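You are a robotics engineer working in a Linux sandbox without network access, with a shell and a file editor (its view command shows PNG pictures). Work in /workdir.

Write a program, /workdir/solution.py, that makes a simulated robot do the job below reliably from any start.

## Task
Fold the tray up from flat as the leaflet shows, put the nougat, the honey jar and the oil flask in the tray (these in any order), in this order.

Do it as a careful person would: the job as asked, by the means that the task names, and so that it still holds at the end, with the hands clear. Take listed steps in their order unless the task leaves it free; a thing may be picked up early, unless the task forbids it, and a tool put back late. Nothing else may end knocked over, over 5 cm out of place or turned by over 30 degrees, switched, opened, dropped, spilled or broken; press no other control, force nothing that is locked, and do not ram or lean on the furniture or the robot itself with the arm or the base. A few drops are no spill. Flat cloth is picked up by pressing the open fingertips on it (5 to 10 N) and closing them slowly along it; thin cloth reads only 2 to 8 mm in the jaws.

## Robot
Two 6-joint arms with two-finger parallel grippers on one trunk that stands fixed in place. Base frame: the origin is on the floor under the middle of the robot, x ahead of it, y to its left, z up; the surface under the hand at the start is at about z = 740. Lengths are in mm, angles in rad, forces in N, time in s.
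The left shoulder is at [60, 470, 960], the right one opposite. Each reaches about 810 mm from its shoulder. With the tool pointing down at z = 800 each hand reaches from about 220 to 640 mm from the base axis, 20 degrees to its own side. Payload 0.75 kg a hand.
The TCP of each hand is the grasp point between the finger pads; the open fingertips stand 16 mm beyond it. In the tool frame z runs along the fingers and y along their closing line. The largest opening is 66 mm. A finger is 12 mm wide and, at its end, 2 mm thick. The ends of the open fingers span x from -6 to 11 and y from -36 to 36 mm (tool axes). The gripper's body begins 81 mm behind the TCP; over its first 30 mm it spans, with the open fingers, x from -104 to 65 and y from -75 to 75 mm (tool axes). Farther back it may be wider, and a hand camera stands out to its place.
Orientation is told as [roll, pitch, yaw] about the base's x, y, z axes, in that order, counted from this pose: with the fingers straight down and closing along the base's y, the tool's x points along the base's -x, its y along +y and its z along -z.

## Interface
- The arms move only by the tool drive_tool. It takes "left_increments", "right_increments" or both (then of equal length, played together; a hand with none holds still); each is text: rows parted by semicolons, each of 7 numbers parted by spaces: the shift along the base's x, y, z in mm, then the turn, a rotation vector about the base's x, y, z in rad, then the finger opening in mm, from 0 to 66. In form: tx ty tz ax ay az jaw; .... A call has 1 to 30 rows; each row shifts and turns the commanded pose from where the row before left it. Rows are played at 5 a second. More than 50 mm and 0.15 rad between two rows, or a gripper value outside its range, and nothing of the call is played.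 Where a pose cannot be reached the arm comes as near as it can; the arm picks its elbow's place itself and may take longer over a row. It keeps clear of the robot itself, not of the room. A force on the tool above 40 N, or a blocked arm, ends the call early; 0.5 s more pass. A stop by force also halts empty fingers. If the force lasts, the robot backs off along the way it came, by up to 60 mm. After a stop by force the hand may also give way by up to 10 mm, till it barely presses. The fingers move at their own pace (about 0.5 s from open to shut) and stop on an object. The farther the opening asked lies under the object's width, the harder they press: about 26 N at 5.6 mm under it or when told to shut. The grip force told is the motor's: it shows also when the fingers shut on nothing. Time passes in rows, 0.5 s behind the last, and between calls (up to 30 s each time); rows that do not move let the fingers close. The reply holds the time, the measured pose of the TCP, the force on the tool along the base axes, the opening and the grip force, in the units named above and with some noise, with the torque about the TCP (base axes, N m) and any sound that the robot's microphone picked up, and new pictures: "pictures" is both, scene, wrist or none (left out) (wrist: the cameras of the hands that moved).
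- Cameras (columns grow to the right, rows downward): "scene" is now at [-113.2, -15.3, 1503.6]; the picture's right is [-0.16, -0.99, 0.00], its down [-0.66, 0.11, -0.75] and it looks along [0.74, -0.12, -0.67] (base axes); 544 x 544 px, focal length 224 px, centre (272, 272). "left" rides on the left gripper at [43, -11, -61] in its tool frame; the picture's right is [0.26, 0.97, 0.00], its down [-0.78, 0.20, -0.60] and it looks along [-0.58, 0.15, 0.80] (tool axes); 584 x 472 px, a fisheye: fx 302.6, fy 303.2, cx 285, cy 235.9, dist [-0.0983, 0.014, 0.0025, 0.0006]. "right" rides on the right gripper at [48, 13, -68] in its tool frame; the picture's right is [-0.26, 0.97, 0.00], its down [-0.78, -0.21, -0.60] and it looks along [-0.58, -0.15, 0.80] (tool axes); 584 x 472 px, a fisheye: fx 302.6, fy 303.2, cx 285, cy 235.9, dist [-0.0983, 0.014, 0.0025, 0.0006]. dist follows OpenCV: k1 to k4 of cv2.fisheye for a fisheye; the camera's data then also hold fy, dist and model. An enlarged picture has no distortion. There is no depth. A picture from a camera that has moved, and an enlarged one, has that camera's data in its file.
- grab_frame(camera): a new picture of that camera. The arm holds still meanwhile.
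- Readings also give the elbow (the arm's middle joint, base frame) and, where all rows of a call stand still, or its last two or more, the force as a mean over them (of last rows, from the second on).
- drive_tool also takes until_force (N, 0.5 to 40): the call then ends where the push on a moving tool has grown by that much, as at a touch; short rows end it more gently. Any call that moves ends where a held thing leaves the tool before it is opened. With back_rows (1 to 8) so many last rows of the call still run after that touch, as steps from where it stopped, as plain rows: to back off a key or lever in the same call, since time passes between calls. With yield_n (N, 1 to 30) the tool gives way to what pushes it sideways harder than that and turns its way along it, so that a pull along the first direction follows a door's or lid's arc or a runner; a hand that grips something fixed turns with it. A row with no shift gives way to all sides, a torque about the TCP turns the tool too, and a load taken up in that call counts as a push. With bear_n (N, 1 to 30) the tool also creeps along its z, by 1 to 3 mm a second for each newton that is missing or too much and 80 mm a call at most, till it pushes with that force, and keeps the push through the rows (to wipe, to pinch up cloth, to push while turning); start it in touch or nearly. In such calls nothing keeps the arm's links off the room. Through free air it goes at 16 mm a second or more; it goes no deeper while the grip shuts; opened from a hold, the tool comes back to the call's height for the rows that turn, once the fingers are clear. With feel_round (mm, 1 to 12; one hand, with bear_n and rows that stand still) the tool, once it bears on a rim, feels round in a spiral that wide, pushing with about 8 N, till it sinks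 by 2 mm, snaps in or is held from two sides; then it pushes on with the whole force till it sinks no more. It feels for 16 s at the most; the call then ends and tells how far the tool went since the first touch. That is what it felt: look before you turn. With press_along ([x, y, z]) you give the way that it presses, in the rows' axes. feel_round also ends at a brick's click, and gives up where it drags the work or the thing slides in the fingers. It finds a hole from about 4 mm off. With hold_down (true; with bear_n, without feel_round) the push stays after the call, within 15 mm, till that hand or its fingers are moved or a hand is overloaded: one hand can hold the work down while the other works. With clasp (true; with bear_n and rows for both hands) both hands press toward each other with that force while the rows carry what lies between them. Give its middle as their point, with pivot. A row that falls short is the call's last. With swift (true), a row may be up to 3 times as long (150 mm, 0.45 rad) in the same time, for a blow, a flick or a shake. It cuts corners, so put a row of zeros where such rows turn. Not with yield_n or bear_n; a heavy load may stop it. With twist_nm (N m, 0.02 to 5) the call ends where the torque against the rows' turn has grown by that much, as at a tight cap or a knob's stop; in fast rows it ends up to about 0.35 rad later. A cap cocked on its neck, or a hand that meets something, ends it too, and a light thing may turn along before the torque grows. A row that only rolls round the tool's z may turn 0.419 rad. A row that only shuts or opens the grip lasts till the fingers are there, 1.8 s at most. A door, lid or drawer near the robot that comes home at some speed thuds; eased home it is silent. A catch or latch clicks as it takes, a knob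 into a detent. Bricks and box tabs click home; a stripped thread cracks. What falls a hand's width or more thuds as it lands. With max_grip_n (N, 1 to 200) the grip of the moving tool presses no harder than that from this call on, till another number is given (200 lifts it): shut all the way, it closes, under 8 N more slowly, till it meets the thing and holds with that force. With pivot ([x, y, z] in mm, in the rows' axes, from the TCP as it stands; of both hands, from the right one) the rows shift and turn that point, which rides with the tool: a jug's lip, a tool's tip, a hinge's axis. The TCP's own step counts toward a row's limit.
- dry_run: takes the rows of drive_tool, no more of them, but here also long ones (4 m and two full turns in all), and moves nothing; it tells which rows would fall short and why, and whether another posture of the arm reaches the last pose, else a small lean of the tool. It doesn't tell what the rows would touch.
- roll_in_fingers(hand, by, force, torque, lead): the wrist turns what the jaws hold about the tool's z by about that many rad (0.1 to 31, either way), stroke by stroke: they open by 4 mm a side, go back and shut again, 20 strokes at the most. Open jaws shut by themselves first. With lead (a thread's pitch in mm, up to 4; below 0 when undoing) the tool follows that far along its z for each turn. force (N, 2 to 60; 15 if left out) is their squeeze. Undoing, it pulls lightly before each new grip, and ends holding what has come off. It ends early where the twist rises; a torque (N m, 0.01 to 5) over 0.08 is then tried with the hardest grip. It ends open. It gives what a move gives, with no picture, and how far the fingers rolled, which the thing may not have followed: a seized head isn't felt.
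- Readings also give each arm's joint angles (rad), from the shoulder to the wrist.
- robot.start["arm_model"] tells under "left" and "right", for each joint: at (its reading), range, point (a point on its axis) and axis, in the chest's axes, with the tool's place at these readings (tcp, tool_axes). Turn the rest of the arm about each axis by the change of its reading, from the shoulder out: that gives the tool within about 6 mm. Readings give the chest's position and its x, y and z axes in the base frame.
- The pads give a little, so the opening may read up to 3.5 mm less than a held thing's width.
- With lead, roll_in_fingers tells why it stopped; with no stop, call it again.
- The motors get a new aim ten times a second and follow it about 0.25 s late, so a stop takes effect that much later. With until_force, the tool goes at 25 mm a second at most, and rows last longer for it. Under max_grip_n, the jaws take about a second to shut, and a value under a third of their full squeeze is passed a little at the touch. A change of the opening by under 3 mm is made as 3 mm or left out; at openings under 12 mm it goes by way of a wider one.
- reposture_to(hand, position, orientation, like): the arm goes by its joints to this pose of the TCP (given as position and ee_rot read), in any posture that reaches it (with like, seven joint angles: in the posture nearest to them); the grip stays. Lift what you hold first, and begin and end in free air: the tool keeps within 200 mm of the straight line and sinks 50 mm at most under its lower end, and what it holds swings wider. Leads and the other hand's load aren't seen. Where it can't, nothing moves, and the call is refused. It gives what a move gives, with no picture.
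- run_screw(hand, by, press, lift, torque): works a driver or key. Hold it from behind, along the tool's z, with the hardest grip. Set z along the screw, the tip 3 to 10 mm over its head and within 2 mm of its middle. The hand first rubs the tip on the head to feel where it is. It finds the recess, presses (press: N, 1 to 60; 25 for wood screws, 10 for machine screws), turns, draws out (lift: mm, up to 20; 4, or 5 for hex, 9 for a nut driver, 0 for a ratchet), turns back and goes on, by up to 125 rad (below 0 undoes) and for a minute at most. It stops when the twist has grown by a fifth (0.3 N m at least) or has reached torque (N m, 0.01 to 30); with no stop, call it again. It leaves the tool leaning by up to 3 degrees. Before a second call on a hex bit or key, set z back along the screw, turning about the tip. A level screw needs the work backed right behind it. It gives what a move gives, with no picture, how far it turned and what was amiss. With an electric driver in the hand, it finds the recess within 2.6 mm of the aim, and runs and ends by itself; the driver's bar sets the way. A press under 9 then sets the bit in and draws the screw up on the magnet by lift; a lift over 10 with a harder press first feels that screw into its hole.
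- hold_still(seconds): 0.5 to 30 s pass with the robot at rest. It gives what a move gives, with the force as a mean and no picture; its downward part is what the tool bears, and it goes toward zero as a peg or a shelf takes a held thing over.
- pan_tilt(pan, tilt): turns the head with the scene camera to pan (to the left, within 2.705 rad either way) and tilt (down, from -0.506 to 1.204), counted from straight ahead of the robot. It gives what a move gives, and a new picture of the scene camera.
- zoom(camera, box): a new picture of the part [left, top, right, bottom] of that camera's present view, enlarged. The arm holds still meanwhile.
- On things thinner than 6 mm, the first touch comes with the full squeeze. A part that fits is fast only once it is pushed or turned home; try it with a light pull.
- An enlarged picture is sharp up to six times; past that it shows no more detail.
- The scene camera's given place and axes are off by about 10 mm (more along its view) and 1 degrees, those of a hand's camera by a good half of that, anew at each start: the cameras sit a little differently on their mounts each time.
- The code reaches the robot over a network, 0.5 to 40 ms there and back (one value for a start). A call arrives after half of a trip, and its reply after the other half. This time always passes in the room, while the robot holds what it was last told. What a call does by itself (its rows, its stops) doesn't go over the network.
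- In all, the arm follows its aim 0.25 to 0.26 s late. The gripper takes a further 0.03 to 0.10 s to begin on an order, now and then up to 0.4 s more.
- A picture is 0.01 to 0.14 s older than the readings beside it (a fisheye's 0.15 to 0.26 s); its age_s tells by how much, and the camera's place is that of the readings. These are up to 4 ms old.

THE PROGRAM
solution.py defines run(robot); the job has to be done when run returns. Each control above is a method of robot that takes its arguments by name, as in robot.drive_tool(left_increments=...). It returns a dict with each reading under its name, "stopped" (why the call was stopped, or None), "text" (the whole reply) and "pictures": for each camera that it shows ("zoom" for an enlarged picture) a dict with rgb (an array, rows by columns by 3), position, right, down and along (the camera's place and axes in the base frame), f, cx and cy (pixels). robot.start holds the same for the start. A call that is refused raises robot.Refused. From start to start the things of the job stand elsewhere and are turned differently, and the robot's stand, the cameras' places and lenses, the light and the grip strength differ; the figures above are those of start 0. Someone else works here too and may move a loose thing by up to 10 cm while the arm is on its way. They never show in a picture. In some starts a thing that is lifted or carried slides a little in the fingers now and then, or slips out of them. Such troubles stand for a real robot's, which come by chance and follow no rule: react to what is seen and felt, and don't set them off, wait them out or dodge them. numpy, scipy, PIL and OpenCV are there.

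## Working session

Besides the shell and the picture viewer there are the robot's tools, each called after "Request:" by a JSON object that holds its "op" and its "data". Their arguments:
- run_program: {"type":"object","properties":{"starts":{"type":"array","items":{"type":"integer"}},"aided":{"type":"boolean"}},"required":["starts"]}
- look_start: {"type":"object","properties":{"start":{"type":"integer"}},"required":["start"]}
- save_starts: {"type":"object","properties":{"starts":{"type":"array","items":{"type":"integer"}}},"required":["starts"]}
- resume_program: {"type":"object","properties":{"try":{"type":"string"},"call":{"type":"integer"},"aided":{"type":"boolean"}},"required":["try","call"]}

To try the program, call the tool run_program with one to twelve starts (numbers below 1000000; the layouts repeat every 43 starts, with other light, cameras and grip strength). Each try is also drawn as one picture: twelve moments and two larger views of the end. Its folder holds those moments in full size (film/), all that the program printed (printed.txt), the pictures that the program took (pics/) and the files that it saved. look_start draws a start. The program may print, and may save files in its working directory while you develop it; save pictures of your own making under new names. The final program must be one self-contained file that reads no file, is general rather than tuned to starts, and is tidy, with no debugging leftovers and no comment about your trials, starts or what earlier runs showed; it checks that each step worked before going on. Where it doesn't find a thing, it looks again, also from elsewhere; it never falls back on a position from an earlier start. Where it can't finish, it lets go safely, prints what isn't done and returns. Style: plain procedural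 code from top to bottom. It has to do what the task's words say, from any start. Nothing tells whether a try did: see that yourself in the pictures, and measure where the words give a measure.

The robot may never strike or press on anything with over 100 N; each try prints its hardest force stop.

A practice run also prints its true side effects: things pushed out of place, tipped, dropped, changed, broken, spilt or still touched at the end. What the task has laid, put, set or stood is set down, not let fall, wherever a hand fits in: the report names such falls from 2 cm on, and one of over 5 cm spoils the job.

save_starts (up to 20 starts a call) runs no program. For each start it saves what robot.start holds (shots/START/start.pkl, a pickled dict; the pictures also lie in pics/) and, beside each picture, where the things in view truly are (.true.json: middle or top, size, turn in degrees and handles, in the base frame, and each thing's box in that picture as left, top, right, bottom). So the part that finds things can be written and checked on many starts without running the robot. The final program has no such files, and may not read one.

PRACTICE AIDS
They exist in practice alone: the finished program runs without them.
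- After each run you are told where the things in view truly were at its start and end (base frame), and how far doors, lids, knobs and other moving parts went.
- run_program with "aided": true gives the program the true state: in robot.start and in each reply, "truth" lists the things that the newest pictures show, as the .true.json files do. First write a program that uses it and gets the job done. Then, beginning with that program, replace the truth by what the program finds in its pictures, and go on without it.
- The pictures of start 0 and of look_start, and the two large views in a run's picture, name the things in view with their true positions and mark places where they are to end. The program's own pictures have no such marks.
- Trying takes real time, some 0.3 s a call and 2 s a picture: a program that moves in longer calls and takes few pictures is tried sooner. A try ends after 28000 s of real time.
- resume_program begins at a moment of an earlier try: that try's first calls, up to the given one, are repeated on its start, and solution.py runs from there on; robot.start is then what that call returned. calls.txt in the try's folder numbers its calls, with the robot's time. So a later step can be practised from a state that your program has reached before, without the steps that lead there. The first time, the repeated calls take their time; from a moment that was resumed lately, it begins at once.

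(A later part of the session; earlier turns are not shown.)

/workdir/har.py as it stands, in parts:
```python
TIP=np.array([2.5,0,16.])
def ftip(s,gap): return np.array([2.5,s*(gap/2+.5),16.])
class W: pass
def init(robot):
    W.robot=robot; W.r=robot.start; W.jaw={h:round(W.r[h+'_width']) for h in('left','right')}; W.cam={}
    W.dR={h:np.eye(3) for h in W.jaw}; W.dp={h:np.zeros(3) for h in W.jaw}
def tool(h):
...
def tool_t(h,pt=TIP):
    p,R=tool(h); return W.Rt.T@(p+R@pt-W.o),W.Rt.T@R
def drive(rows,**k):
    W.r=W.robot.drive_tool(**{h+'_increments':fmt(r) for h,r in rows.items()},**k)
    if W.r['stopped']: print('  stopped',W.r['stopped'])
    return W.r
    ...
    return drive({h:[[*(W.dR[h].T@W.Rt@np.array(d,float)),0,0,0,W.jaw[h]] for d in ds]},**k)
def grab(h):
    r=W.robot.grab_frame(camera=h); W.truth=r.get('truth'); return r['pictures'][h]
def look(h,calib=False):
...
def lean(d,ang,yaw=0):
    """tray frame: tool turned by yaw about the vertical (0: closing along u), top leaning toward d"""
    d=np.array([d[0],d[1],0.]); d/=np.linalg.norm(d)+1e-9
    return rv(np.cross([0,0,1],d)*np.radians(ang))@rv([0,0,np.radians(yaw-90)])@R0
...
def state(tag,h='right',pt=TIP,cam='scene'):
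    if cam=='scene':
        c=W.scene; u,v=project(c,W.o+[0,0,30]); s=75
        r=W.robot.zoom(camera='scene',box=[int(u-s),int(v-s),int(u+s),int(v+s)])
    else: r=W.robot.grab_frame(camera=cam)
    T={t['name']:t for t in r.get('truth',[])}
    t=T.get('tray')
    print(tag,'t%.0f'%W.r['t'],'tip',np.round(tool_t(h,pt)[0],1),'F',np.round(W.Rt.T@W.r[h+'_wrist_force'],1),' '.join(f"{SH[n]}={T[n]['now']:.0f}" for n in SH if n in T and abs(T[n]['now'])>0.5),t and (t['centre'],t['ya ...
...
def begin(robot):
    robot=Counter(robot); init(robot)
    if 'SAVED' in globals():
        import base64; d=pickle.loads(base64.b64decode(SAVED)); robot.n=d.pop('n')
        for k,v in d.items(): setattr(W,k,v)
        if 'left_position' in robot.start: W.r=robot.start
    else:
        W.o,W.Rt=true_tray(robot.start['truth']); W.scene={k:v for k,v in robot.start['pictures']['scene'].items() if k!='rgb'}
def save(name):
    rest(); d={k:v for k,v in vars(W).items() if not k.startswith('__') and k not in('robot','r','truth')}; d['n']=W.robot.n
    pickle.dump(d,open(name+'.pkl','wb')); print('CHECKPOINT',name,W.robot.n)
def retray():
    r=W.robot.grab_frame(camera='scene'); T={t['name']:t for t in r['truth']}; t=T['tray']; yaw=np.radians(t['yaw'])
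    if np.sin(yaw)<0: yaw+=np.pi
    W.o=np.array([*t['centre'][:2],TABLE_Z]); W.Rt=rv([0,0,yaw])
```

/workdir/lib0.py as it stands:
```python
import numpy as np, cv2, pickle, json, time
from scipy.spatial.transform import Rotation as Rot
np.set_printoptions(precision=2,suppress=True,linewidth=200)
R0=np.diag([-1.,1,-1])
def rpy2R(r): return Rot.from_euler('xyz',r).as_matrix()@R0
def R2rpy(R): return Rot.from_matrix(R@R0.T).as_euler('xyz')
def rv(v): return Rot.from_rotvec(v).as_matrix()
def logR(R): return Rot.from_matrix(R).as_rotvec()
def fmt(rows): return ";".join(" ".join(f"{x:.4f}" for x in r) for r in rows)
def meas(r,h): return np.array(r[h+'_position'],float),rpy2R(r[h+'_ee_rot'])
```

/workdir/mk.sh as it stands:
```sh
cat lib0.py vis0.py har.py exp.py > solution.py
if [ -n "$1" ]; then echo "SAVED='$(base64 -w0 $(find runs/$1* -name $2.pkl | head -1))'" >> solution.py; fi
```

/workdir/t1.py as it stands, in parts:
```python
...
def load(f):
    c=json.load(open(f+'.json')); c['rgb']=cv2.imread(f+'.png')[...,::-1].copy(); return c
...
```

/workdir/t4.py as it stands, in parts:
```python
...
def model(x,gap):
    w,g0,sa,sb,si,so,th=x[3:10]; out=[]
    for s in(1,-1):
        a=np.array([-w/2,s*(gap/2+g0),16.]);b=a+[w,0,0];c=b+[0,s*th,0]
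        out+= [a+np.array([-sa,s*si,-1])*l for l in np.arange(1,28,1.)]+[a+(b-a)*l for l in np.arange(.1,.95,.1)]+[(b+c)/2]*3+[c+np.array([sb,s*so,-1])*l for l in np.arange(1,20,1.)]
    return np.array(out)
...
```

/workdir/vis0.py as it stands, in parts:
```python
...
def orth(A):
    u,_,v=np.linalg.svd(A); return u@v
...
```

Request:
{"op": "run_program", "data": {"starts": [0,1], "aided": true}}

```text
start 0: the program ran to its end; ended at 462 s after 450 calls; force stops 0; side effects: none; picture: runs/010_start0/film.png
truly, at the start (base frame, mm): tray middle [376.0, -76.0, 741.0], turned 94.0 degrees; nougat middle [436.0, 253.0, 756.0], turned -86.0 degrees; tray inside top [372.0, -76.0, 743.0], turned 94.0 degrees; honey jar middle [325.0, 243.0, 772.0], turned 64.0 degrees; oil flask middle [496.0, -496.0, 803.0], turned -166.0 degrees; tray right inner wall middle [361.0, 128.0, 741.0], turned to 0.0 degrees (shut 90.0, open 0.0); tray right wall top middle [363.0, 98.0, 741.0], turned to 0.0 degrees (shut 90.0, open 0.0); tray right outer wall middle [365.0, 69.0, 741.0], turned to 0.0 degrees (shut 90.0, open 0.0); tray right back ear middle [274.0, 62.0, 741.0], turned to 0.0 degrees (shut 90.0, open 0.0); tray right front ear middle [457.0, 75.0, 741.0], turned to 0.0 degrees (shut 90.0, open 0.0); tray back wall middle [283.0, -83.0, 741.0], turned to 0.0 degrees (shut 90.0, open 0.0); tray left back ear middle [294.0, -227.0, 741.0], turned to 0.0 degrees (shut 90.0, open 0.0); tray left outer wall middle [386.0, -221.0, 741.0], turned to 0.0 degrees (shut 90.0, open 0.0); tray front wall middle [468.0, -69.0, 741.0], turned to 0.0 degrees (shut 90.0, open 0.0); tray left wall top middle [388.0, -250.0, 741.0], turned to 0.0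 degrees (shut 90.0, open 0.0); tray left inner wall middle [390.0, -280.0, 741.0], turned to 0.0 degrees (shut 90.0, open 0.0)
truly, at the end (base frame, mm): tray middle [376.0, -76.0, 741.0], turned 94.0 degrees; nougat middle [436.0, 253.0, 756.0], turned -86.0 degrees; tray inside top [372.0, -76.0, 743.0], turned 94.0 degrees; honey jar middle [325.0, 243.0, 772.0], turned 64.0 degrees; oil flask middle [496.0, -496.0, 803.0], turned -166.0 degrees; tray left front ear middle [477.0, -214.0, 741.0], turned to 0.0 degrees (shut 90.0, open 0.0); tray left wall top middle [388.0, -250.0, 741.0], turned to 0.0 degrees (shut 90.0, open 0.0); tray left inner wall middle [390.0, -280.0, 741.0], turned to 0.0 degrees (shut 90.0, open 0.0); tray left outer wall middle [386.0, -221.0, 741.0], turned to 0.0 degrees (shut 90.0, open 0.0); tray right inner wall middle [361.0, 128.0, 741.0], turned to 0.0 degrees (shut 90.0, open 0.0); tray left back ear middle [294.0, -227.0, 741.0], turned to 0.0 degrees (shut 90.0, open 0.0); tray right front ear middle [457.0, 75.0, 741.0], turned to 0.0 degrees (shut 90.0, open 0.0); tray front wall middle [468.0, -69.0, 741.0], turned to 0.0 degrees (shut 90.0, open 0.0); tray right wall top middle [363.0, 98.0, 741.0], turned to 0.0 degrees (shut 90.0, open 0.0); tray right outer wall middle [365.0, 69.0, 741.0], turned to 0.0 degrees (shut 90.0, open 0.0); tray back wall middle [283.0, -83.0, 741.0], turned to 0.0 degrees (shut 90.0, open 0.0)
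truly, parts that move: tray right inner wall turns from 90 (shut) to 0 (open) degrees: 0 at the start, 0 to 0 on the way, 0 at the end; tray right wall top turns from 90 (shut) to 0 (open) degrees: 0 at the start, 0 to 0 on the way, 0 at the end; tray right outer wall turns from 90 (shut) to 0 (open) degrees: 0 at the start, 0 to 0 on the way, 0 at the end; tray right back ear turns from 90 (shut) to 0 (open) degrees: 0 at the start, 0 to 0 on the way, 0 at the end; tray right front ear turns from 90 (shut) to 0 (open) degrees: 0 at the start, 0 to 0 on the way, 0 at the end; tray back wall turns from 90 (shut) to 0 (open) degrees: 0 at the start, 0 to 0 on the way, 0 at the end; tray left back ear turns from 90 (shut) to 0 (open) degrees: 0 at the start, 0 to 0 on the way, 0 at the end; tray left outer wall turns from 90 (shut) to 0 (open) degrees: 0 at the start, 0 to 0 on the way, 0 at the end

start 1: the program ran to its end; ended at 461 s after 450 calls; force stops 0; side effects: none; picture: runs/010_start1/film.png
truly, at the start (base frame, mm): tray middle [428.0, -88.0, 741.0], turned -65.0 degrees; nougat middle [311.0, 354.0, 756.0], turned -144.0 degrees; tray inside top [432.0, -86.0, 743.0], turned -65.0 degrees; honey jar middle [383.0, 219.0, 772.0], turned 110.0 degrees; oil flask middle [512.0, -384.0, 803.0], turned 175.0 degrees; tray front wall middle [344.0, -128.0, 741.0], turned to 0.0 degrees (shut 90.0, open 0.0); tray right front ear middle [407.0, -258.0, 741.0], turned to 0.0 degrees (shut 90.0, open 0.0); tray right outer wall middle [490.0, -219.0, 741.0], turned to 0.0 degrees (shut 90.0, open 0.0); tray right wall top middle [503.0, -246.0, 741.0], turned to 0.0 degrees (shut 90.0, open 0.0); tray back wall middle [512.0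, -48.0, 741.0], turned to 0.0 degrees (shut 90.0, open 0.0); tray right inner wall middle [515.0, -273.0, 741.0], turned to 0.0 degrees (shut 90.0, open 0.0); tray right back ear middle [573.0, -179.0, 741.0], turned to 0.0 degrees (shut 90.0, open 0.0); tray left front ear middle [283.0, 3.0, 741.0], turned to 0.0 degrees (shut 90.0, open 0.0); tray left outer wall middle [366.0, 43.0, 741.0], turned to 0.0 degrees (shut 90.0, open 0.0); tray left inner wall middle [341.0, 97.0, 741.0], turned to 0.0 degrees (shut 90.0, open 0.0); tray left wall top middle [353.0, 70.0, 741.0], turned to 0.0 degrees (shut 90.0, open 0.0)
truly, at the end (base frame, mm): tray middle [428.0, -88.0, 741.0], turned -65.0 degrees; nougat middle [311.0, 354.0, 756.0], turned -144.0 degrees; tray inside top [432.0, -86.0, 743.0], turned -65.0 degrees; honey jar middle [383.0, 219.0, 772.0], turned 110.0 degrees; oil flask middle [512.0, -384.0, 803.0], turned 175.0 degrees; tray right outer wall middle [490.0, -219.0, 741.0], turned to 0.0 degrees (shut 90.0, open 0.0); tray right wall top middle [503.0, -246.0, 741.0], turned to 0.0 degrees (shut 90.0, open 0.0); tray right inner wall middle [515.0, -273.0, 741.0], turned to 0.0 degrees (shut 90.0, open 0.0); tray right front ear middle [407.0, -258.0, 741.0], turned to 0.0 degrees (shut 90.0, open 0.0); tray right back ear middle [573.0, -179.0, 741.0], turned to 0.0 degrees (shut 90.0, open 0.0); tray front wall middle [344.0, -128.0, 741.0], turned to 0.0 degrees (shut 90.0, open 0.0); tray left back ear middle [449.0, 82.0, 741.0], turned to 0.0 degrees (shut 90.0, open 0.0); gift tray leaflet middle [692.0, -190.0, 873.0], turned -91.0 degrees; tray back wall middle [512.0, -48.0, 741.0], turned to 0.0 degrees (shut 90.0, open 0.0);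 tray left inner wall middle [341.0, 97.0, 741.0], turned to 0.0 degrees (shut 90.0, open 0.0); tray left wall top middle [353.0, 70.0, 741.0], turned to 0.0 degrees (shut 90.0, open 0.0)
truly, parts that move: tray front wall turns from 90 (shut) to 0 (open) degrees: 0 at the start, 0 to 0 on the way, 0 at the end; tray right front ear turns from 90 (shut) to 0 (open) degrees: 0 at the start, 0 to 0 on the way, 0 at the end; tray right outer wall turns from 90 (shut) to 0 (open) degrees: 0 at the start, 0 to 0 on the way, 0 at the end; tray right wall top turns from 90 (shut) to 0 (open) degrees: 0 at the start, 0 to 0 on the way, 0 at the end; tray back wall turns from 90 (shut) to 0 (open) degrees: 0 at the start, 0 to 0 on the way, 0 at the end; tray right inner wall turns from 90 (shut) to 0 (open) degrees: 0 at the start, 0 to 0 on the way, 0 at the end; tray right back ear turns from 90 (shut) to 0 (open) degrees: 0 at the start, 0 to 0 on the way, 0 at the end; tray left front ear turns from 90 (shut) to 0 (open) degrees: 0 at the start, 0 to 0 on the way, 0 at the end
```

```bash
cd /workdir; cat > kin.py <<'E'
JN=[0,1,3,4,5,6]
def arm_of(model):
    return dict(at=np.array(model['at'])[JN],pt=np.array(model['point'])[JN]+[0,0,960.],ax=np.array(model['axis'])[JN]/np.linalg.norm(np.array(model['axis'])[JN],axis=1,keepdims=True),
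                tcp=np.array(model['tcp'])+[0,0,960.],R=orth(np.array(model['tool_axes']).T),lim=np.array(model['range'])[JN])
def rod(a,t):
    K=np.array([[0,-a[2],a[1]],[a[2],0,-a[0]],[-a[1],a[0],0]]); return np.eye(3)+np.sin(t)*K+(1-np.cos(t))*K@K
def fk(m,q):
    R=np.eye(3);t=np.zeros(3);P=[];A=[]
    for j in range(6):
        P.append(R@m['pt'][j]+t);A.append(R@m['ax'][j]); Rj=rod(m['ax'][j],q[j]-m['at'][j])
        t=t+R@(m['pt'][j]-Rj@m['pt'][j]);R=R@Rj
    p=R@m['tcp']+t;A=np.array(A);P=np.array(P)
    return p,R@m['R'],np.vstack([np.cross(A,p-P).T,A.T]),P
def ik(m,p,R,q):
    q=np.array(q,float); s=np.array([1,1,1,200,200,200.])
    for i in range(30):
        a,B,J,_=fk(m,q); e=np.r_[p-a,logR(R@B.T)]*s
        if np.linalg.norm(e)<1e-3: break
        J=J*s[:,None]; d=np.linalg.solve(J.T@J+np.eye(6),J.T@e); q+=d*min(1,0.4/(abs(d).max()+1e-12))
    return q
E
cat > t6.py <<'E'
exec(open('lib0.py').read()); exec(open('vis0.py').read()); exec(open('kin.py').read())
import glob, matplotlib
E
cat > t6.py <<'E'
exec(open('lib0.py').read()); exec(open('vis0.py').read()); exec(open('kin.py').read())
import glob
np.set_printoptions(precision=1)
for f in sorted(glob.glob('runs/01[01]*/**/log.pkl',recursive=True)):
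  log,am=pickle.load(open(f,'rb'))
  for h in('left','right'):
    m=arm_of(am[h]);E=[];Q=[];T=[];FE=[]
    for tag,cmd,r in log:
        q=np.array(r[h+'_joint angles'])[JN];p,R=meas(r,h);a,B,J,_=fk(m,q);FE.append(np.r_[a-p,logR(B@R.T)*1000])
        qm=ik(m,p,R,q);qc=ik(m,*cmd[h],q);J=J.copy();J[:3]/=1000
        E.append(qc-qm);Q.append(qm);T.append(J.T@np.r_[r[h+'_wrist_force'],r[h+'_ft_torque']])
    E=np.array(E)*1000;Q=np.array(Q)*1000;T=np.array(T)
    print(f,h,'fk err',np.std(FE,0),np.abs(FE).max(0))
    hh=np.arange(2,len(E),2);dq=Q[hh]-Q[hh-2]
    for seg in range(3):
      sl=slice(seg*75,(seg+1)*75)
      print('  +',np.array([np.median(E[hh][sl][dq[sl,j]>4,j]) for j in range(6)]),' -',np.array([np.median(E[hh][sl][dq[sl,j]<-4,j]) for j in range(6)]),'sd+',np.array([np.std(E[hh][sl][dq[sl,j]>4,j]) for j in range(6)]))
    print('  Kp',np.array([np.polyfit(E[hh,j]/1000,T[hh,j],1)[0] for j in range(6)]),'corr',np.array([100*np.corrcoef(E[hh,j],T[hh,j])[0,1] for j in range(6)]))
    if h=='right' and '010' in f:
        for i in range(1,60): print(log[i][0],'%.1f'%log[i][2]['t'],E[i],Q[i]-Q[i-1]) if i>28 else 0
E
python3 t6.py
```

```text
runs/010_start0/log.pkl left fk err [0.3 0.3 0.3 0.9 1.1 1.1] [1.  0.9 0.9 2.9 3.4 3.2]
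  + [ 3.3 12.7  2.  -3.1  0.6  2.2]  - [ -0.1 -11.8 -14.8  -7.8  -5.6  -2.2] sd+ [1.5 2.1 2.4 2.6 2.3 3.1]
  + [ -4.5  10.1  16.1  31.1 -21.3 -24.2]  - [ -8.9 -13.1   0.6  24.3 -26.4 -28.7] sd+ [1.7 2.2 3.9 3.6 4.1 4.7]
  + [ 3.8 10.4  0.1 -5.8  1.6 -0.6]  - [ -1.1 -17.2 -16.5 -12.1  -4.5  -6.3] sd+ [1.5 1.8 3.1 2.8 2.2 2.2]
  Kp [-16.4 -31.  -88.8   1.3  16.1   0.1] corr [-12.7 -52.7 -68.4  10.3  20.8   1.9]
runs/010_start0/log.pkl right fk err [0.3 0.3 0.3 0.9 1.  1.1] [0.9 0.8 1.1 2.5 2.9 3.2]
  + [  5.9  18.1 -10.5  -7.9   6.2  11.2]  - [  1.7  -4.  -26.4 -12.8  -0.1   3.9] sd+ [1.4 1.6 2.4 3.1 2.8 3.8]
  + [-11.2  17.5   1.3  32.  -13.5 -32.6]  - [-14.   -3.4 -11.8  27.2 -19.  -34.8] sd+ [2.1 1.8 3.3 5.5 3.6 4.3]
  + [  4.4  16.8 -19.5 -11.3   2.    8.8]  - [  1.4  -7.4 -31.5 -16.4  -3.6   2.1] sd+ [1.3 1.6 3.2 3.4 2.6 3. ]
  Kp [ -3.8 -33.8 -69.5   0.4  16.5  -0. ] corr [ -6.3 -59.8 -59.4   4.6  19.6  -0.5]
ax 29.5 [  2.8  20.1 -27.1 -12.9   5.6   4.9] [-13.6   5.6 -27.9   1.6  15.8  -3.1]
axh 30.6 [  2.8  19.6 -26.  -12.7   5.1   4.5] [-0.   0.5 -1.1 -0.3  0.5  0.4]
ax 31.3 [  5.8  20.2 -23.8 -11.1   4.2   8.7] [  6.1   4.9 -10.4  -3.7  -0.4   6.4]
axh 32.4 [  6.   19.3 -22.1 -11.    2.6  10.3] [-0.2  0.9 -1.7 -0.1  1.7 -1.7]
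ax 33.2 [  6.   20.1 -26.2 -13.4   2.   11.4] [ 8.9  4.7 -4.3  0.1 -0.6  9.5]
axh 34.3 [  6.1  18.8 -25.9 -13.9   2.3  12.9] [-0.   1.3 -0.4  0.5 -0.4 -1.6]
ax 35.0 [  5.7  19.1 -27.2 -12.1   2.3  11.4] [ 9.2  5.4 -7.2 -4.1 -1.  12.1]
axh 36.1 [  5.5  18.5 -26.  -11.8   1.7  10.8] [ 0.2  0.6 -1.3 -0.3  0.5  0.6]
ax 36.8 [  6.3  21.7 -27.3 -11.2  -0.1  10.5] [ 8.   2.6 -7.3 -2.9  0.9 10.9]
axh 38.0 [  6.2  21.4 -26.6 -10.7   0.4  10.3] [ 0.1  0.3 -0.8 -0.5 -0.4  0.1]
ax 38.7 [  6.2  22.1 -29.2 -13.4   0.7  14.1] [ 8.7  5.1 -6.3  0.3 -1.2  6.7]
axh 39.8 [  6.3  21.4 -27.7 -13.1  -0.   13.8] [-0.2  0.7 -1.5 -0.3  0.7  0.3]
ax 40.5 [ -1.   15.6 -19.7 -10.9   1.8   3.1] [-1.3 -0.1  0.9  0.2 -1.   0.2]
axh 41.6 [  0.4  15.8 -20.  -10.8   2.2   4.8] [-1.4 -0.2  0.3 -0.1 -0.4 -1.7]
ax 42.4 [ -0.3   9.6 -12.2  -5.8   1.7   2.1] [-8.1  0.5  0.9 -2.6  1.4 -7.9]
axh 43.5 [ -0.4   9.9 -13.4  -6.2   2.5   2.7] [ 0.  -0.3  1.2  0.4 -0.8 -0.6]
ax 44.2 [-0.4  3.6 -7.4 -4.8  3.4 -0. ] [-8.8  0.7  2.6  0.9  0.2 -7.9]
axh 45.3 [-0.2  3.6 -7.9 -5.3  2.8  0.2] [-0.2 -0.   0.4  0.4  0.6 -0.2]
ax 46.0 [  0.1  -0.4 -11.2  -8.1   4.9   4.3] [ -9.2  -1.5  11.7   5.1  -0.9 -14.7]
axh 47.1 [  0.5  -0.6 -10.8  -8.6   2.8   4.1] [-0.4  0.3 -0.4  0.5  2.1  0.2]
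ax 47.9 [  1.7  -4.6 -10.   -9.7   5.8   5.2] [-10.2  -1.5   7.4   3.2  -1.7 -11.7]
axh 49.0 [  1.7  -4.  -10.9  -9.8   6.1   5.4] [ 0.  -0.6  0.9  0.1 -0.3 -0.2]
ax 49.7 [  0.4  -3.7 -11.4  -9.    4.4   3.9] [-7.8 -5.6  8.6  1.2  3.1 -9.1]
axh 50.8 [  0.4  -2.6 -13.5  -9.4   5.3   4.5] [ 0.  -1.1  2.   0.4 -0.8 -0.6]
ax 51.5 [  2.   -3.4 -13.5  -9.3   7.    7.1] [-10.8  -4.5   7.9   1.9  -0.3 -13.2]
axh 52.6 [  2.   -2.8 -14.5  -9.5   7.3   7.3] [ 0.  -0.6  0.9  0.1 -0.3 -0.2]
ax 53.4 [  0.2  -2.8 -12.1  -8.2   6.    3.9] [-7.5 -5.1  5.4  0.7  2.9 -7.3]
axh 54.5 [  0.   -1.9 -13.4  -8.4   6.5   4.1] [ 0.1 -0.9  1.3  0.2 -0.4 -0.2]
ax 55.2 [  5.8  13.5 -30.4 -15.8   3.2  14.3] [21.8  0.4 -6.7  1.4 -1.3 21.6]
axh 56.3 [  4.7  13.7 -29.5 -15.    3.6  12.9] [ 1.  -0.2 -0.9 -0.8 -0.4  1.4]
ax 57.0 [  4.7   7.6 -30.1 -14.2   7.6  10.7] [ 0.  -0.6 -4.8 -5.7  6.6  9.7]
runs/010_start1/log.pkl left fk err [0.3 0.3 0.3 0.9 1.1 1. ] [0.8 0.7 0.9 2.8 3.5 3.1]
  + [ 7.4 13.6 -5.7 -6.   4.9  7.4]  - [  0.2 -11.1 -19.  -10.8  -1.9   2.2] sd+ [2.3 2.1 3.  3.5 2.3 5. ]
  + [ -3.4   9.8  11.7  28.7 -19.1 -21.7]  - [ -9.3 -15.1  -2.6  23.2 -25.9 -25.1] sd+ [2.4 2.  4.2 5.  3.6 3.8]
  + [  5.2   8.8  -7.8 -10.1   5.3   4.5]  - [ -0.7 -17.5 -20.4 -12.3  -2.8  -0. ] sd+ [1.3 2.2 4.3 3.7 2.6 4.4]
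  Kp [-13.8 -35.8 -65.2   0.5  10.3   0.1] corr [-15.4 -62.9 -55.    4.8  15.4   4.9]
runs/010_start1/log.pkl right fk err [0.3 0.3 0.3 0.9 1.1 1. ] [0.9 0.7 0.8 2.7 3.5 3.2]
  + [ 0.4 14.7  1.8  0.5  4.  -6.2]  - [ -3.8  -9.6 -12.5  -3.7  -3.8 -12.8] sd+ [2.1 1.9 3.4 3.7 3.4 2.9]
  + [ -7.4   4.1  26.7  35.2 -33.4 -33.2]  - [-13.  -18.4  14.6  28.9 -39.6 -39.5] sd+ [1.5 2.3 3.4 8.1 5.1 4.5]
  + [-0.7 13.6 -4.8 -9.7  8.7 -2.9]  - [ -5.3 -11.  -18.7 -13.8   2.   -6. ] sd+ [1.5 2.3 4.6 3.  2.9 3.7]
  Kp [ -3.3 -25.6 -35.6   0.3   4.4   0.2] corr [ -3.1 -50.3 -43.4   3.4  11.   10.4]
ax 29.4 [ -0.4  16.3 -14.3  -1.5   0.7  -9.2] [-12.6   2.1 -25.2  -2.1  13.4  -2.1]
axh 30.6 [ -0.4  15.5 -12.7  -1.2   0.   -9.7] [ 0.1  0.8 -1.6 -0.3  0.7  0.6]
ax 31.3 [  0.2  16.9 -15.9  -4.8   1.   -4.4] [ 8.4  4.1 -5.   1.4 -2.2  5.2]
axh 32.4 [ -0.   16.3 -14.6  -4.4   0.4  -5. ] [ 0.2  0.6 -1.3 -0.3  0.5  0.6]
ax 33.1 [  2.   14.7 -13.1  -5.   -1.2  -5.4] [ 6.9  7.1 -9.9 -1.7  0.5 11. ]
axh 34.2 [  2.1  14.2 -12.   -4.8  -1.8  -5.8] [-0.   0.5 -1.1 -0.2  0.6  0.4]
ax 34.9 [ -0.7  15.8 -12.1  -3.5  -0.9  -7. ] [11.6  4.1 -8.4 -3.5 -1.9 11.7]
axh 36.0 [ -0.7  15.3 -11.   -3.3  -1.5  -7.3] [-0.   0.5 -1.1 -0.2  0.6  0.4]
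ax 36.8 [  0.2  14.8 -10.5  -0.8  -2.3  -8.1] [ 7.9  6.2 -9.2 -4.8 -0.1 11.4]
axh 37.9 [ 0.2 14.4 -9.4 -0.6 -2.9 -8.5] [-0.   0.5 -1.1 -0.2  0.6  0.3]
ax 38.6 [  1.3  16.  -13.5  -2.6  -3.8  -6.5] [ 7.6  4.2 -4.8 -0.4  0.   8.6]
axh 39.7 [  0.9  16.4 -13.8  -1.9  -2.   -6.6] [ 0.4 -0.4  0.2 -0.7 -1.8  0.1]
ax 40.4 [ -5.1   8.6  -2.3   0.4  -2.8 -14.8] [-2.7  2.  -2.6  0.1  1.7 -2.3]
axh 41.5 [ -4.8   8.1  -1.5   0.5  -3.2 -14.7] [-0.3  0.5 -0.7 -0.1  0.3 -0.1]
ax 42.3 [ -3.4   3.2   4.5   2.1  -0.3 -12.8] [-10.1  -0.8   2.7   0.7  -1.9 -12.4]
axh 43.4 [ -3.8   2.5   5.7   4.4  -2.9 -15.6] [ 0.4  0.7 -1.3 -2.2  2.6  2.8]
ax 44.1 [ -4.5  -2.4   4.6   3.7  -0.4 -14.9] [ -8.1  -0.7   9.7   3.   -1.5 -11.3]
axh 45.2 [ -4.7  -1.9   3.8   3.6  -0.1 -15. ] [ 0.3 -0.5  0.7  0.1 -0.3  0.1]
ax 45.9 [ -4.4  -7.8   4.6   1.7   0.6 -13.2] [ -9.3   0.4   7.6   4.1   0.5 -12.4]
axh 47.0 [ -3.9  -8.1   5.    1.2  -1.5 -13.4] [-0.4  0.3 -0.4  0.5  2.1  0.2]
ax 47.8 [ -5.2 -10.9   2.1   1.3   2.8 -12.9] [ -7.8  -2.6  11.1   2.   -3.  -11. ]
axh 48.9 [ -5.1 -10.4   1.6   1.4   2.6 -12.9] [-0.1 -0.6  0.4 -0.   0.1 -0. ]
ax 49.6 [ -5.7  -9.    1.4   2.1   2.7 -16.2] [-8.5 -6.8  8.3  1.3  1.3 -7.3]
axh 50.7 [ -5.7  -8.3   0.4   2.    3.  -16. ] [ 0.  -0.6  0.9  0.1 -0.3 -0.2]
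ax 51.4 [ -5.   -8.3  -0.7  -0.9   4.6 -11.6] [-10.   -5.3   9.1   4.9  -0.  -14.9]
axh 52.5 [-3.9 -8.  -1.2 -1.2  3.9 -9.6] [-1.  -0.3  0.5  0.3  0.7 -2.1]
ax 53.2 [ -5.3 -10.6  -0.3   0.7   4.6 -11.8] [-7.9 -2.6  6.8  0.1  0.9 -8.4]
axh 54.4 [-3.6 -9.1 -2.  -2.1  4.5 -8.4] [-1.6 -1.5  1.7  2.8  0.1 -3.4]
ax 55.1 [ -0.6   7.2 -12.1  -5.   -0.5  -5.7] [ 24.5  -0.6 -13.5  -3.1   0.4  29.1]
axh 56.2 [ -0.6   7.  -10.9  -4.6  -1.3  -6.3] [-0.   0.3 -1.2 -0.4  0.8  0.6]
ax 56.9 [-0.3 -0.1 -6.7 -3.5 -0.7 -7.5] [-0.2  0.3 -9.6 -5.9 10.   8.8]
```

```bash
cd /workdir; cat > t6.py <<'E'
exec(open('lib0.py').read()); exec(open('vis0.py').read()); exec(open('kin.py').read())
import glob
np.set_printoptions(precision=1)
for f in sorted(glob.glob('runs/01[01]*/**/log.pkl',recursive=True)):
  log,am=pickle.load(open(f,'rb'))
  for h in('left','right'):
    m=arm_of(am[h]);E=[];Q=[];T=[];B=[]
    for tag,cmd,r in log[2::2]:
        q=np.array(r[h+'_joint angles'])[JN];p,R=meas(r,h);J=fk(m,q)[2]
        qm=ik(m,p,R,q);qc=ik(m,*cmd[h],q)
        B.append(np.linalg.solve(J,np.block([[np.eye(3),np.zeros((3,3))],[np.zeros((3,3)),R/1000]]))*1000)
        J=J.copy();J[:3]/=1000
        E.append(qc-qm);Q.append(qm);T.append(J.T@np.r_[r[h+'_wrist_force'],r[h+'_ft_torque']])
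    E=np.array(E)*1000;Q=np.array(Q)*1000;T=np.array(T);B=np.array(B);n=len(E)
    dq=np.vstack([np.zeros(6),np.diff(Q,axis=0)]); mv=abs(dq)>6
    # E + B x = d*sign(dq) on moving joints
    A=np.concatenate([B,-np.sign(dq)[:,:,None]*np.eye(6)],2)[mv]; x=np.linalg.lstsq(A,-E[mv],rcond=None)[0]
    E2=E+B@x[:6]; res=np.where(mv,E2-np.sign(dq)*x[6:],np.nan)
    print(f[5:15],h,'off',x[:6],'dead',x[6:],'sd',np.nanstd(res,0))
    for seg in range(3):
        sl=slice(seg*75,seg*75+75)
        print('     +',np.array([np.median(E2[sl][dq[sl,j]>6,j]) for j in range(6)]),' -',np.array([np.median(E2[sl][dq[sl,j]<-6,j]) for j in range(6)]),end='')
        P=[np.polyfit(T[sl,j],E2[sl,j],1) for j in range(6)]
        print(' mrad/Nm',np.array([p[0] for p in P]),'c',np.array([p[1] for p in P]),'sd',np.array([np.std(E2[sl,j]-np.polyval(P[j],T[sl,j])) for j in range(6)]))
    print('     tau+',np.array([np.median(T[dq[:,j]>6,j]) for j in range(6)]).round(2).tolist(),'tau-',np.array([np.median(T[dq[:,j]<-6,j]) for j in range(6)]).round(2).tolist())
E
python3 t6.py
```

```text
010_start0 left off [  1.9   0.    4.   10.  -11.   -6.1] dead [ 2.  11.8  7.9  3.2  3.1  2.5] sd [1.5 3.8 3.3 3.8 3.3 3.4]
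     + [ 0.   4.7  3.1  2.8 -3.4  3.5]  - [ -3.7 -20.7 -14.4  -1.7  -9.2  -1. ] mrad/Nm [-1.8 -7.  -5.   2.8  1.1 27. ] c [-2.2 -6.1 -5.7  2.  -6.8  1.3] sd [2.  9.9 3.1 3.5 3.6 3.5]
     + [-0.6  6.6  4.2  9.2 -4.7  0.5]  - [ -4.9 -16.1 -11.3   3.9 -11.1  -3.6] mrad/Nm [-2.  -6.  -4.7 -3.3  3.  29.2] c [-2.3 -3.3 -3.8  7.4 -7.9 -0.6] sd [ 2.4 10.3  3.2  3.   3.5  3.9]
     + [0.2 4.3 1.2 8.2 0.  2.4]  - [ -4.  -23.5 -15.9  -0.4  -7.5  -3.4] mrad/Nm [ -0.7 -12.6  -5.9   3.3   2.3  14.6] c [-2.  -5.1 -7.   3.4 -3.5 -0.6] sd [2.1 7.6 3.  4.2 3.3 4.2]
     tau+ [-0.1, 0.12, -1.6, -0.05, 0.51, 0.02] tau- [0.12, 0.53, 1.65, -0.04, -0.31, -0.02]
010_start0 right off [ -1.1  -1.    3.9 -12.8 -10.5   6.5] dead [ 1.8 11.   6.7  2.8  3.1  3.3] sd [2.2 3.6 4.  3.6 4.  4.4]
     + [ 2.3  0.5  4.6  4.6 -3.6  7.4]  - [ -2.5 -21.3 -11.4  -0.7  -9.9  -0.3] mrad/Nm [-0.4 -9.5 -5.1  7.7  1.5 21.8] c [ 0.  -7.5 -2.9  3.  -6.6  2.8] sd [2.4 9.4 3.5 3.2 3.6 4.7]
     + [-1.7  5.7  2.5  9.2 -5.2 -0.6]  - [ -4.6 -15.2 -10.8   3.8 -11.6  -3.6] mrad/Nm [-3.3 -8.2 -4.7 -8.1  4.  26.2] c [-2.9 -3.1 -3.9  6.4 -7.8 -1.2] sd [2.7 8.8 2.5 3.8 3.4 5.1]
     + [-0.8  3.4 -3.9  8.3  0.1  2.7]  - [ -3.3 -20.7 -16.8   0.8  -4.   -4.2] mrad/Nm [ -0.7 -13.1  -5.1   3.    0.7  -2.4] c [-1.9 -4.5 -9.8  3.4 -2.  -1.3] sd [2.  5.7 3.1 4.  3.5 4.8]
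     tau+ [-0.01, 0.01, -1.36, 0.04, 0.64, 0.01] tau- [0.02, 0.47, 1.49, -0.02, -0.42, -0.01]
010_start1 left off [  1.3   0.8   2.8   9.1 -12.1  -5.4] dead [ 3.2 11.6  6.4  2.6  4.   2. ] sd [2.3 4.1 4.3 3.9 4.2 4.1]
     + [ 3.2  4.   0.5  3.  -4.   6.1]  - [ -4.1 -20.4 -12.5  -2.9 -11.1  -0.7] mrad/Nm [ -2.4 -10.4  -4.1   1.8   0.7  32.3] c [-0.9 -5.3 -6.1 -0.9 -7.7  2.5] sd [3.4 8.8 2.9 3.7 4.5 4.5]
     + [ 0.2  6.5  4.   6.6 -6.3  1.2]  - [ -5.7 -17.9 -10.2   3.2 -12.8  -2.9] mrad/Nm [-6.2 -8.9 -4.6 -2.5  3.2 25.5] c [-2.7 -3.6 -2.6  5.9 -9.1 -0.1] sd [3.1 9.9 3.2 3.1 3.7 3.9]
     + [ 0.6  2.4 -2.9  6.5  1.3  1.5]  - [ -4.9 -24.  -14.2   1.3  -6.6  -3. ] mrad/Nm [ -1.1 -13.9  -5.    1.3   2.1   6.9] c [-2.1 -5.9 -7.7  1.4 -2.9 -0. ] sd [3.3 6.7 4.  3.8 4.4 4.6]
     tau+ [-0.1, 0.02, -1.5, -0.02, 0.63, 0.01] tau- [0.13, 0.57, 1.46, -0.05, -0.75, -0.02]
010_start1 right off [  2.1   1.4   5.3 -10.1 -17.6   6.4] dead [ 2.1 11.2  6.8  2.7  3.3  2.8] sd [1.8 3.5 4.5 4.1 4.5 4.1]
     + [ 1.7  2.9  2.4  3.4 -5.5  3.5]  - [ -2.8 -21.5 -12.7  -0.9 -13.4  -3. ] mrad/Nm [ -0.8 -11.3  -5.1   8.8   2.2  55.4] c [-0.8 -7.1 -4.6  1.7 -8.9  0.5] sd [2.6 9.6 3.5 3.4 4.7 4. ]
     + [ 0.7  4.6  3.2  6.6 -5.3  0.4]  - [ -4.7 -17.7  -9.8   0.9 -10.8  -5. ] mrad/Nm [-0.5 -5.7 -4.3 -8.3  2.4 35.6] c [-2.1 -5.1 -3.1  5.2 -8.5 -2.9] sd [2.9 9.9 3.9 3.4 4.5 5. ]
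     + [ 0.3  2.9 -1.   6.9  0.4  2.1]  - [ -3.6 -22.1 -15.4   1.6  -6.4  -0.9] mrad/Nm [ -0.7 -12.   -5.8   3.5   1.5  -7.1] c [-1.6 -7.  -6.9  3.8 -3.6  0.7] sd [2.5 7.4 4.7 3.9 4.4 4.6]
     tau+ [-0.01, 0.03, -1.43, 0.0, 0.68, 0.02] tau- [-0.01, 0.43, 1.43, -0.08, -0.75, -0.02]
```

```bash
cd /workdir; python3 - <<'E'
s=open('har.py').read()
a=s.index('def drive('); b=s.index('def grab(')
new='''DEAD=np.array([2.2,11.,6.8,2.7,3.2,2.5])/1000
def qmeas(h): return ik(W.arm[h],*meas(W.r,h),np.array(W.r[h+'_joint angles'])[JN])
def anchor(h,reset=False):
    q=qmeas(h); W.s[h]=np.zeros(6) if reset else np.clip(W.qc[h]-q,-DEAD,DEAD); W.qc[h]=q+W.s[h]
def rest(s=0.5): W.r=W.robot.hold_still(seconds=s)
def to_read(h,P,R,pt):
    """reading-frame TCP pose that puts tool point pt at P with axes R (tray frame)"""
    Rw=W.Rt@R; tip=W.o+W.Rt@np.array(P,float)+Rw@(TIP-pt); Rr=W.dR[h].T@Rw
    return tip-W.dp[h]-Rr@TIP,Rr
def aim(h,pt=TIP):
    """where the tool would be if nothing held it back (tray frame)"""
    p,R=fk(W.arm[h],W.qc[h]-W.s[h])[:2]; Rt=W.dR[h]@R
    return W.Rt.T@(p+R@TIP+W.dp[h]+Rt@(pt-TIP)-W.o),W.Rt.T@Rt
def plan(h,way,pt=TIP,step=25,astep=0.09):
    """way: list of (P,R[,jaw]); returns a list of (P,R,jaw) per row"""
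    P,R=aim(h,pt); out=[]; jaw=W.jaw[h]
    for w in way:
        P1=np.array(w[0],float); R1=R if w[1] is None else w[1]; j1=w[2] if len(w)>2 and w[2] is not None else jaw; r=logR(R1@R.T)
        n=int(max(1,np.ceil(np.linalg.norm(P1-P)/step),np.ceil(np.linalg.norm(r)/astep)))
        out+=[(P+(P1-P)*i/n,rv(r*i/n)@R,j1,pt) for i in range(1,n+1)]; P,R,jaw=P1,R1,j1
    return out
def play(plans,free=True,**k):
    n=max(len(p) for p in plans.values()); rows={}
    for h,pl in plans.items():
        m=W.arm[h]; s=W.s[h].copy(); q=W.qc[h]-s; p0,A0=fk(m,W.qc[h])[:2]; rows[h]=[]
        for i in range(n):
            P,R,jaw,pt=pl[min(i,len(pl)-1)]; q1=ik(m,*to_read(h,P,R,pt),q); s=np.clip(s+12*(q1-q),-DEAD,DEAD); q=q1
            p1,A1=fk(m,q+s)[:2]; rows[h].append([*(p1-p0),*logR(A1@A0.T),jaw]); p0,A0=p1,A1
        if (q<m['lim'][:,0]).any() or (q>m['lim'][:,1]).any(): print('  LIMIT',h,q)
        W.qc[h]=q+s; W.s[h]=s; W.jaw[h]=jaw
    for i in range(0,n,30):
        W.r=W.robot.drive_tool(**{h+'_increments':fmt(r[i:i+30]) for h,r in rows.items()},**k)
        if W.r['stopped']: print('  stopped',W.r['stopped']); break
    for h in plans:
        if W.r['stopped'] or 'bear_n' in k: anchor(h,True)
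        elif free: anchor(h)
def go(h,tgt,R=None,pt=TIP,jaw=None,tol=None,step=25,free=True,**k):
    play({h:plan(h,[(tgt,R,jaw)],pt,step)},free,**k)
    if tol:
        for i in range(5):
            if np.linalg.norm(tool_t(h,pt)[0]-tgt)<tol: break
            play({h:plan(h,[(tgt,None)],pt)})
def path(h,way,pt=TIP,step=6,free=False,**k): play({h:plan(h,[w if isinstance(w,tuple) else (w,None) for w in way],pt,step)},free,**k)
def bear(h,n,rows=3,**k):
    W.r=W.robot.drive_tool(**{h+'_increments':fmt([[0]*6+[W.jaw[h]]]*rows)},bear_n=n,press_along=[0,0,-1],**k); anchor(h,True)
'''
s=s[:a]+new+s[b:]
s=s.replace("    W.dR={h:np.eye(3)","    if 'SAVED' in globals(): return\n    W.arm={h:arm_of(robot.start['arm_model'][h]) for h in W.jaw}; W.qc={};W.s={}\n    for h in W.jaw: anchor(h,True)\n    W.dR={h:np.eye(3)")
s=s.replace("W.jaw={h:round(W.r[h+'_width']) for h in('left','right')}","W.jaw={h:66 for h in('left','right')}")
s=s.replace("        if 'left_position' in robot.start: W.r=robot.start\n","")
open('har.py','w').write(s)
E
sed -i 's/cat lib0.py vis0.py har.py/cat lib0.py vis0.py kin.py har.py/' mk.sh
cat > exp.py <<'E'
def run(robot):
    begin(robot)
    L,Rr='left','right'
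    go(Rr,[-250,0,250],lean([0,1],0))
    go(L,[20,50,80],lean([0,1],0)); look(L,True)
    go(L,[90,0,30],lean([1,0],25),jaw=0); look(L)
    go(L,[90,0,5],tol=1.5)
    bear(L,12,hold_down=True); state('held',L)
    go(Rr,[-160,50,90],lean([0,1],0)); look(Rr,True); retray()
    R=rv([np.radians(-12),0,0])@lean([-1,0],8,90)
    s=np.sign(R[1,1]); pt=ftip(s,66)
    go(Rr,[-70,132,40],R,pt); look(Rr)
    go(Rr,[-70,128,6],R,pt); look(Rr); state('above',Rr,pt)
    go(Rr,[-70,125,1.3],None,pt,tol=0.7); state('down',Rr,pt)
    save('edge')
    path(Rr,[[-70,116,1.0]],pt,3); state('in',Rr,pt)
    a=np.radians(np.arange(0,46,5)); arc=np.stack([0*a-70,66.5+49.5*np.cos(a),1+49.5*np.sin(a)],1)
    for k in range(3):
        path(Rr,arc[3*k+1:3*k+4],pt); state('arc',Rr,pt)
    for v in(95,80,66,55,45,35,25):
        path(Rr,[[-70,v,33]],pt); state('push',Rr,pt)
        path(Rr,[[-70,115,28]],pt,free=True); state('  back',Rr,pt)
E
sh mk.sh
```

```text
(no output)
```

Request:
{"op": "run_program", "data": {"starts": [0], "aided": true}}

```text
start 0: the program ran to its end; ended at 71 s after 68 calls; force stops 0; side effects: wg tray is still touched; picture: runs/011_start0/film.png
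truly, at the start (base frame, mm): tray middle [376.0, -76.0, 741.0], turned 94.0 degrees; nougat middle [436.0, 253.0, 756.0], turned -86.0 degrees; tray inside top [372.0, -76.0, 743.0], turned 94.0 degrees; honey jar middle [325.0, 243.0, 772.0], turned 64.0 degrees; oil flask middle [496.0, -496.0, 803.0], turned -166.0 degrees; tray right inner wall middle [361.0, 128.0, 741.0], turned to 0.0 degrees (shut 90.0, open 0.0); tray right wall top middle [363.0, 98.0, 741.0], turned to 0.0 degrees (shut 90.0, open 0.0); tray right outer wall middle [365.0, 69.0, 741.0], turned to 0.0 degrees (shut 90.0, open 0.0); tray right back ear middle [274.0, 62.0, 741.0], turned to 0.0 degrees (shut 90.0, open 0.0); tray right front ear middle [457.0, 75.0, 741.0], turned to 0.0 degrees (shut 90.0, open 0.0); tray back wall middle [283.0, -83.0, 741.0], turned to 0.0 degrees (shut 90.0, open 0.0); tray left back ear middle [294.0, -227.0, 741.0], turned to 0.0 degrees (shut 90.0, open 0.0); tray left outer wall middle [386.0, -221.0, 741.0], turned to 0.0 degrees (shut 90.0, open 0.0); tray front wall middle [468.0, -69.0, 741.0], turned to 0.0 degrees (shut 90.0, open 0.0); tray left wall top middle [388.0, -250.0, 741.0], turned to 0.0 degrees (shut 90.0, open 0.0); tray left inner wall middle [390.0, -280.0, 741.0], turned to 0.0 degrees (shut 90.0, open 0.0)
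truly, at the end (base frame, mm): tray middle [380.0, -81.0, 741.0], turned 95.0 degrees; nougat middle [436.0, 253.0, 756.0], turned -86.0 degrees; tray inside top [376.0, -81.0, 743.0], turned 95.0 degrees; honey jar middle [325.0, 243.0, 772.0], turned 64.0 degrees; oil flask middle [496.0, -496.0, 803.0], turned -166.0 degrees; tray right outer wall middle [368.0, 64.0, 742.0], turned to 0.0 degrees (shut 90.0, open 0.0); tray right wall top middle [366.0, 93.0, 742.0], turned to -0.0 degrees (shut 90.0, open 0.0); tray back wall middle [287.0, -88.0, 741.0], turned to 0.0 degrees (shut 90.0, open 0.0); tray left back ear middle [300.0, -232.0, 742.0], turned to 0.0 degrees (shut 90.0, open 0.0); tray right front ear middle [460.0, 70.0, 742.0], turned to 0.0 degrees (shut 90.0, open 0.0); tray right back ear middle [277.0, 56.0, 742.0], turned to 0.0 degrees (shut 90.0, open 0.0); tray right inner wall middle [364.0, 123.0, 742.0], turned to -0.0 degrees (shut 90.0, open 0.0); tray left outer wall middle [391.0, -225.0, 741.0], turned to -0.0 degrees (shut 90.0, open 0.0); tray front wall middle [473.0, -74.0, 742.0], turned to 0.0 degrees (shut 90.0, open 0.0); tray left wall top middle [394.0, -255.0, 741.0], turned to 0.0 degrees (shut 90.0, open 0.0); tray left inner wall middle [396.0, -285.0, 741.0], turned to -0.0 degrees (shut 90.0, open 0.0)
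truly, parts that move: tray right inner wall turns from 90 (shut) to 0 (open) degrees: 0 at the start, 0 to 0 on the way, -0 at the end; tray right wall top turns from 90 (shut) to 0 (open) degrees: 0 at the start, 0 to 0 on the way, -0 at the end; tray right outer wall turns from 90 (shut) to 0 (open) degrees: 0 at the start, 0 to 0 on the way, 0 at the end; tray right back ear turns from 90 (shut) to 0 (open) degrees: 0 at the start, 0 to 0 on the way, 0 at the end; tray right front ear turns from 90 (shut) to 0 (open) degrees: 0 at the start, 0 to 0 on the way, 0 at the end; tray back wall turns from 90 (shut) to 0 (open) degrees: 0 at the start, 0 to 0 on the way, 0 at the end; tray left back ear turns from 90 (shut) to 0 (open) degrees: 0 at the start, 0 to 0 on the way, 0 at the end; tray left outer wall turns from 90 (shut) to 0 (open) degrees: 0 at the start, 0 to 0 on the way, -0 at the end
cam left [ 57.7  -20.85 -77.72] 60
look left dp [-3.14 -2.57 -0.72] dR [-1.74  1.25 -1.8 ] 165 0.21
look left dp [ 3.29 -2.57  2.61] dR [-1.1  -0.42 -0.01] 90 0.1
held t15 tip [87.5 -2.   2.6] F [3.3 2.1 7.5]  ([376.0, -77.0, 741.0], 94.0, 0)
cam right [ 46.28  16.4  -65.9 ] 66
look right dp [ 0.42  0.58 -0.32] dR [-1.76  0.11  3.47] 98 0.18
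look right dp [ 1.58 -1.09 -3.52] dR [-1.81 -0.66  3.63] 129 0.14
look right dp [ 1.39 -1.66 -3.2 ] dR [-1.83 -0.54  3.73] 114 0.11
above t26 tip [-74.4 129.6   4.5] F [-2.7  1.8  3.5]  ([378.0, -80.0, 741.0], 94.0, 0)
down t29 tip [-70.2 125.5   1. ] F [ 0.7 -1.3 -3.8]  ([378.0, -80.0, 741.0], 94.0, 0)
CHECKPOINT edge 32
in t31 tip [-68.4 118.6   1.1] F [-3.3  4.6  0.1]  ([379.0, -80.0, 741.0], 94.0, 0)
arc t32 tip [-68.5 114.9  12.2] F [-0.4  0.3 -4.5]  ([379.0, -80.0, 741.0], 95.0, 0)
arc t33 tip [-68.9 109.9  24.8] F [-0.5 -0.2 -3.2]  ([379.0, -80.0, 741.0], 95.0, 0)
arc t34 tip [-68.1 101.5  35.6] F [-0.7  0.6 -3.9]  ([379.0, -80.0, 741.0], 95.0, 0)
push t36 tip [-68.4  95.   31.8] F [-2.9  3.3  2.1]  ([379.0, -80.0, 741.0], 95.0, 0)
  back t37 tip [-68.7 114.3  26.7] F [ 3.9 -3.1 -2.2]  ([379.0, -80.0, 741.0], 95.0, 0)
push t39 tip [-69.3  82.3  33.6] F [-3.   3.3  1.5]  ([379.0, -80.0, 741.0], 95.0, 0)
  back t40 tip [-68.9 115.9  29.1] F [ 3.3 -4.2 -3.2]  ([379.0, -80.0, 741.0], 95.0, 0)
push t43 tip [-69.9  67.2  32.9] F [-3.9  3.8  1.5]  ([379.0, -80.0, 741.0], 95.0, 0)
  back t45 tip [-69.8 113.6  28.6] F [ 4.4 -4.7 -2.9]  ([379.0, -81.0, 741.0], 95.0, 0)
push t48 tip [-68.3  58.3  32.3] F [-3.8  3.8  1.3]  ([379.0, -81.0, 741.0], 95.0, 0)
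  back t50 tip [-69.8 116.3  28.2] F [ 3.8 -4.  -3.7]  ([379.0, -81.0, 741.0], 95.0, 0)
push t53 tip [-69.6  47.1  32.6] F [-2.8  4.3  1.4]  ([380.0, -81.0, 741.0], 95.0, 0)
  back t56 tip [-69.4 116.   28.5] F [ 3.5 -2.9 -3.1]  ([380.0, -81.0, 741.0], 95.0, 0)
push t60 tip [-70.6  36.1  32.7] F [-4.1  3.5  1.9]  ([380.0, -81.0, 741.0], 95.0, 0)
  back t63 tip [-69.9 115.2  28.9] F [ 4.1 -3.5 -2.6]  ([380.0, -81.0, 741.0], 95.0, 0)
push t67 tip [-69.4  26.7  31.7] F [-2.7  5.2  0.8]  ([380.0, -81.0, 741.0], 95.0, 0)
  back t70 tip [-69.1 113.8  28.8] F [ 4.5 -3.1 -3.1]  ([380.0, -81.0, 741.0], 95.0, 0)
```

```bash
cd /workdir; cat > exp.py <<'E'
def run(robot):
    begin(robot)
    L,Rr='left','right'
    bear(L,25,hold_down=True); state('held',L); retray()
    R=rv([np.radians(-12),0,0])@lean([-1,0],8,90)
    s=np.sign(R[1,1]); pt=ftip(s,66)
    go(Rr,[-40,128,6],R,pt); look(Rr); state('above',Rr,pt)
    go(Rr,[-40,125,1.0],None,pt,tol=0.7); state('down',Rr,pt)
    path(Rr,[[-40,113,0.7]],pt,3); state('in',Rr,pt)
    a=np.radians(np.arange(0,46,2.5)); arc=np.stack([0*a-40,66.5+46.5*np.cos(a),1+46.5*np.sin(a)],1)
    for k in range(6):
        path(Rr,arc[3*k+1:3*k+4],pt); state('arc',Rr,pt)
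    for v in(80,66,55,45,35,25):
        path(Rr,[[-40,v,33]],pt); state('push',Rr,pt)
        path(Rr,[[-40,115,28]],pt,free=True); state('  back',Rr,pt)
E
sh mk.sh 011 edge
```

```text
(no output)
```

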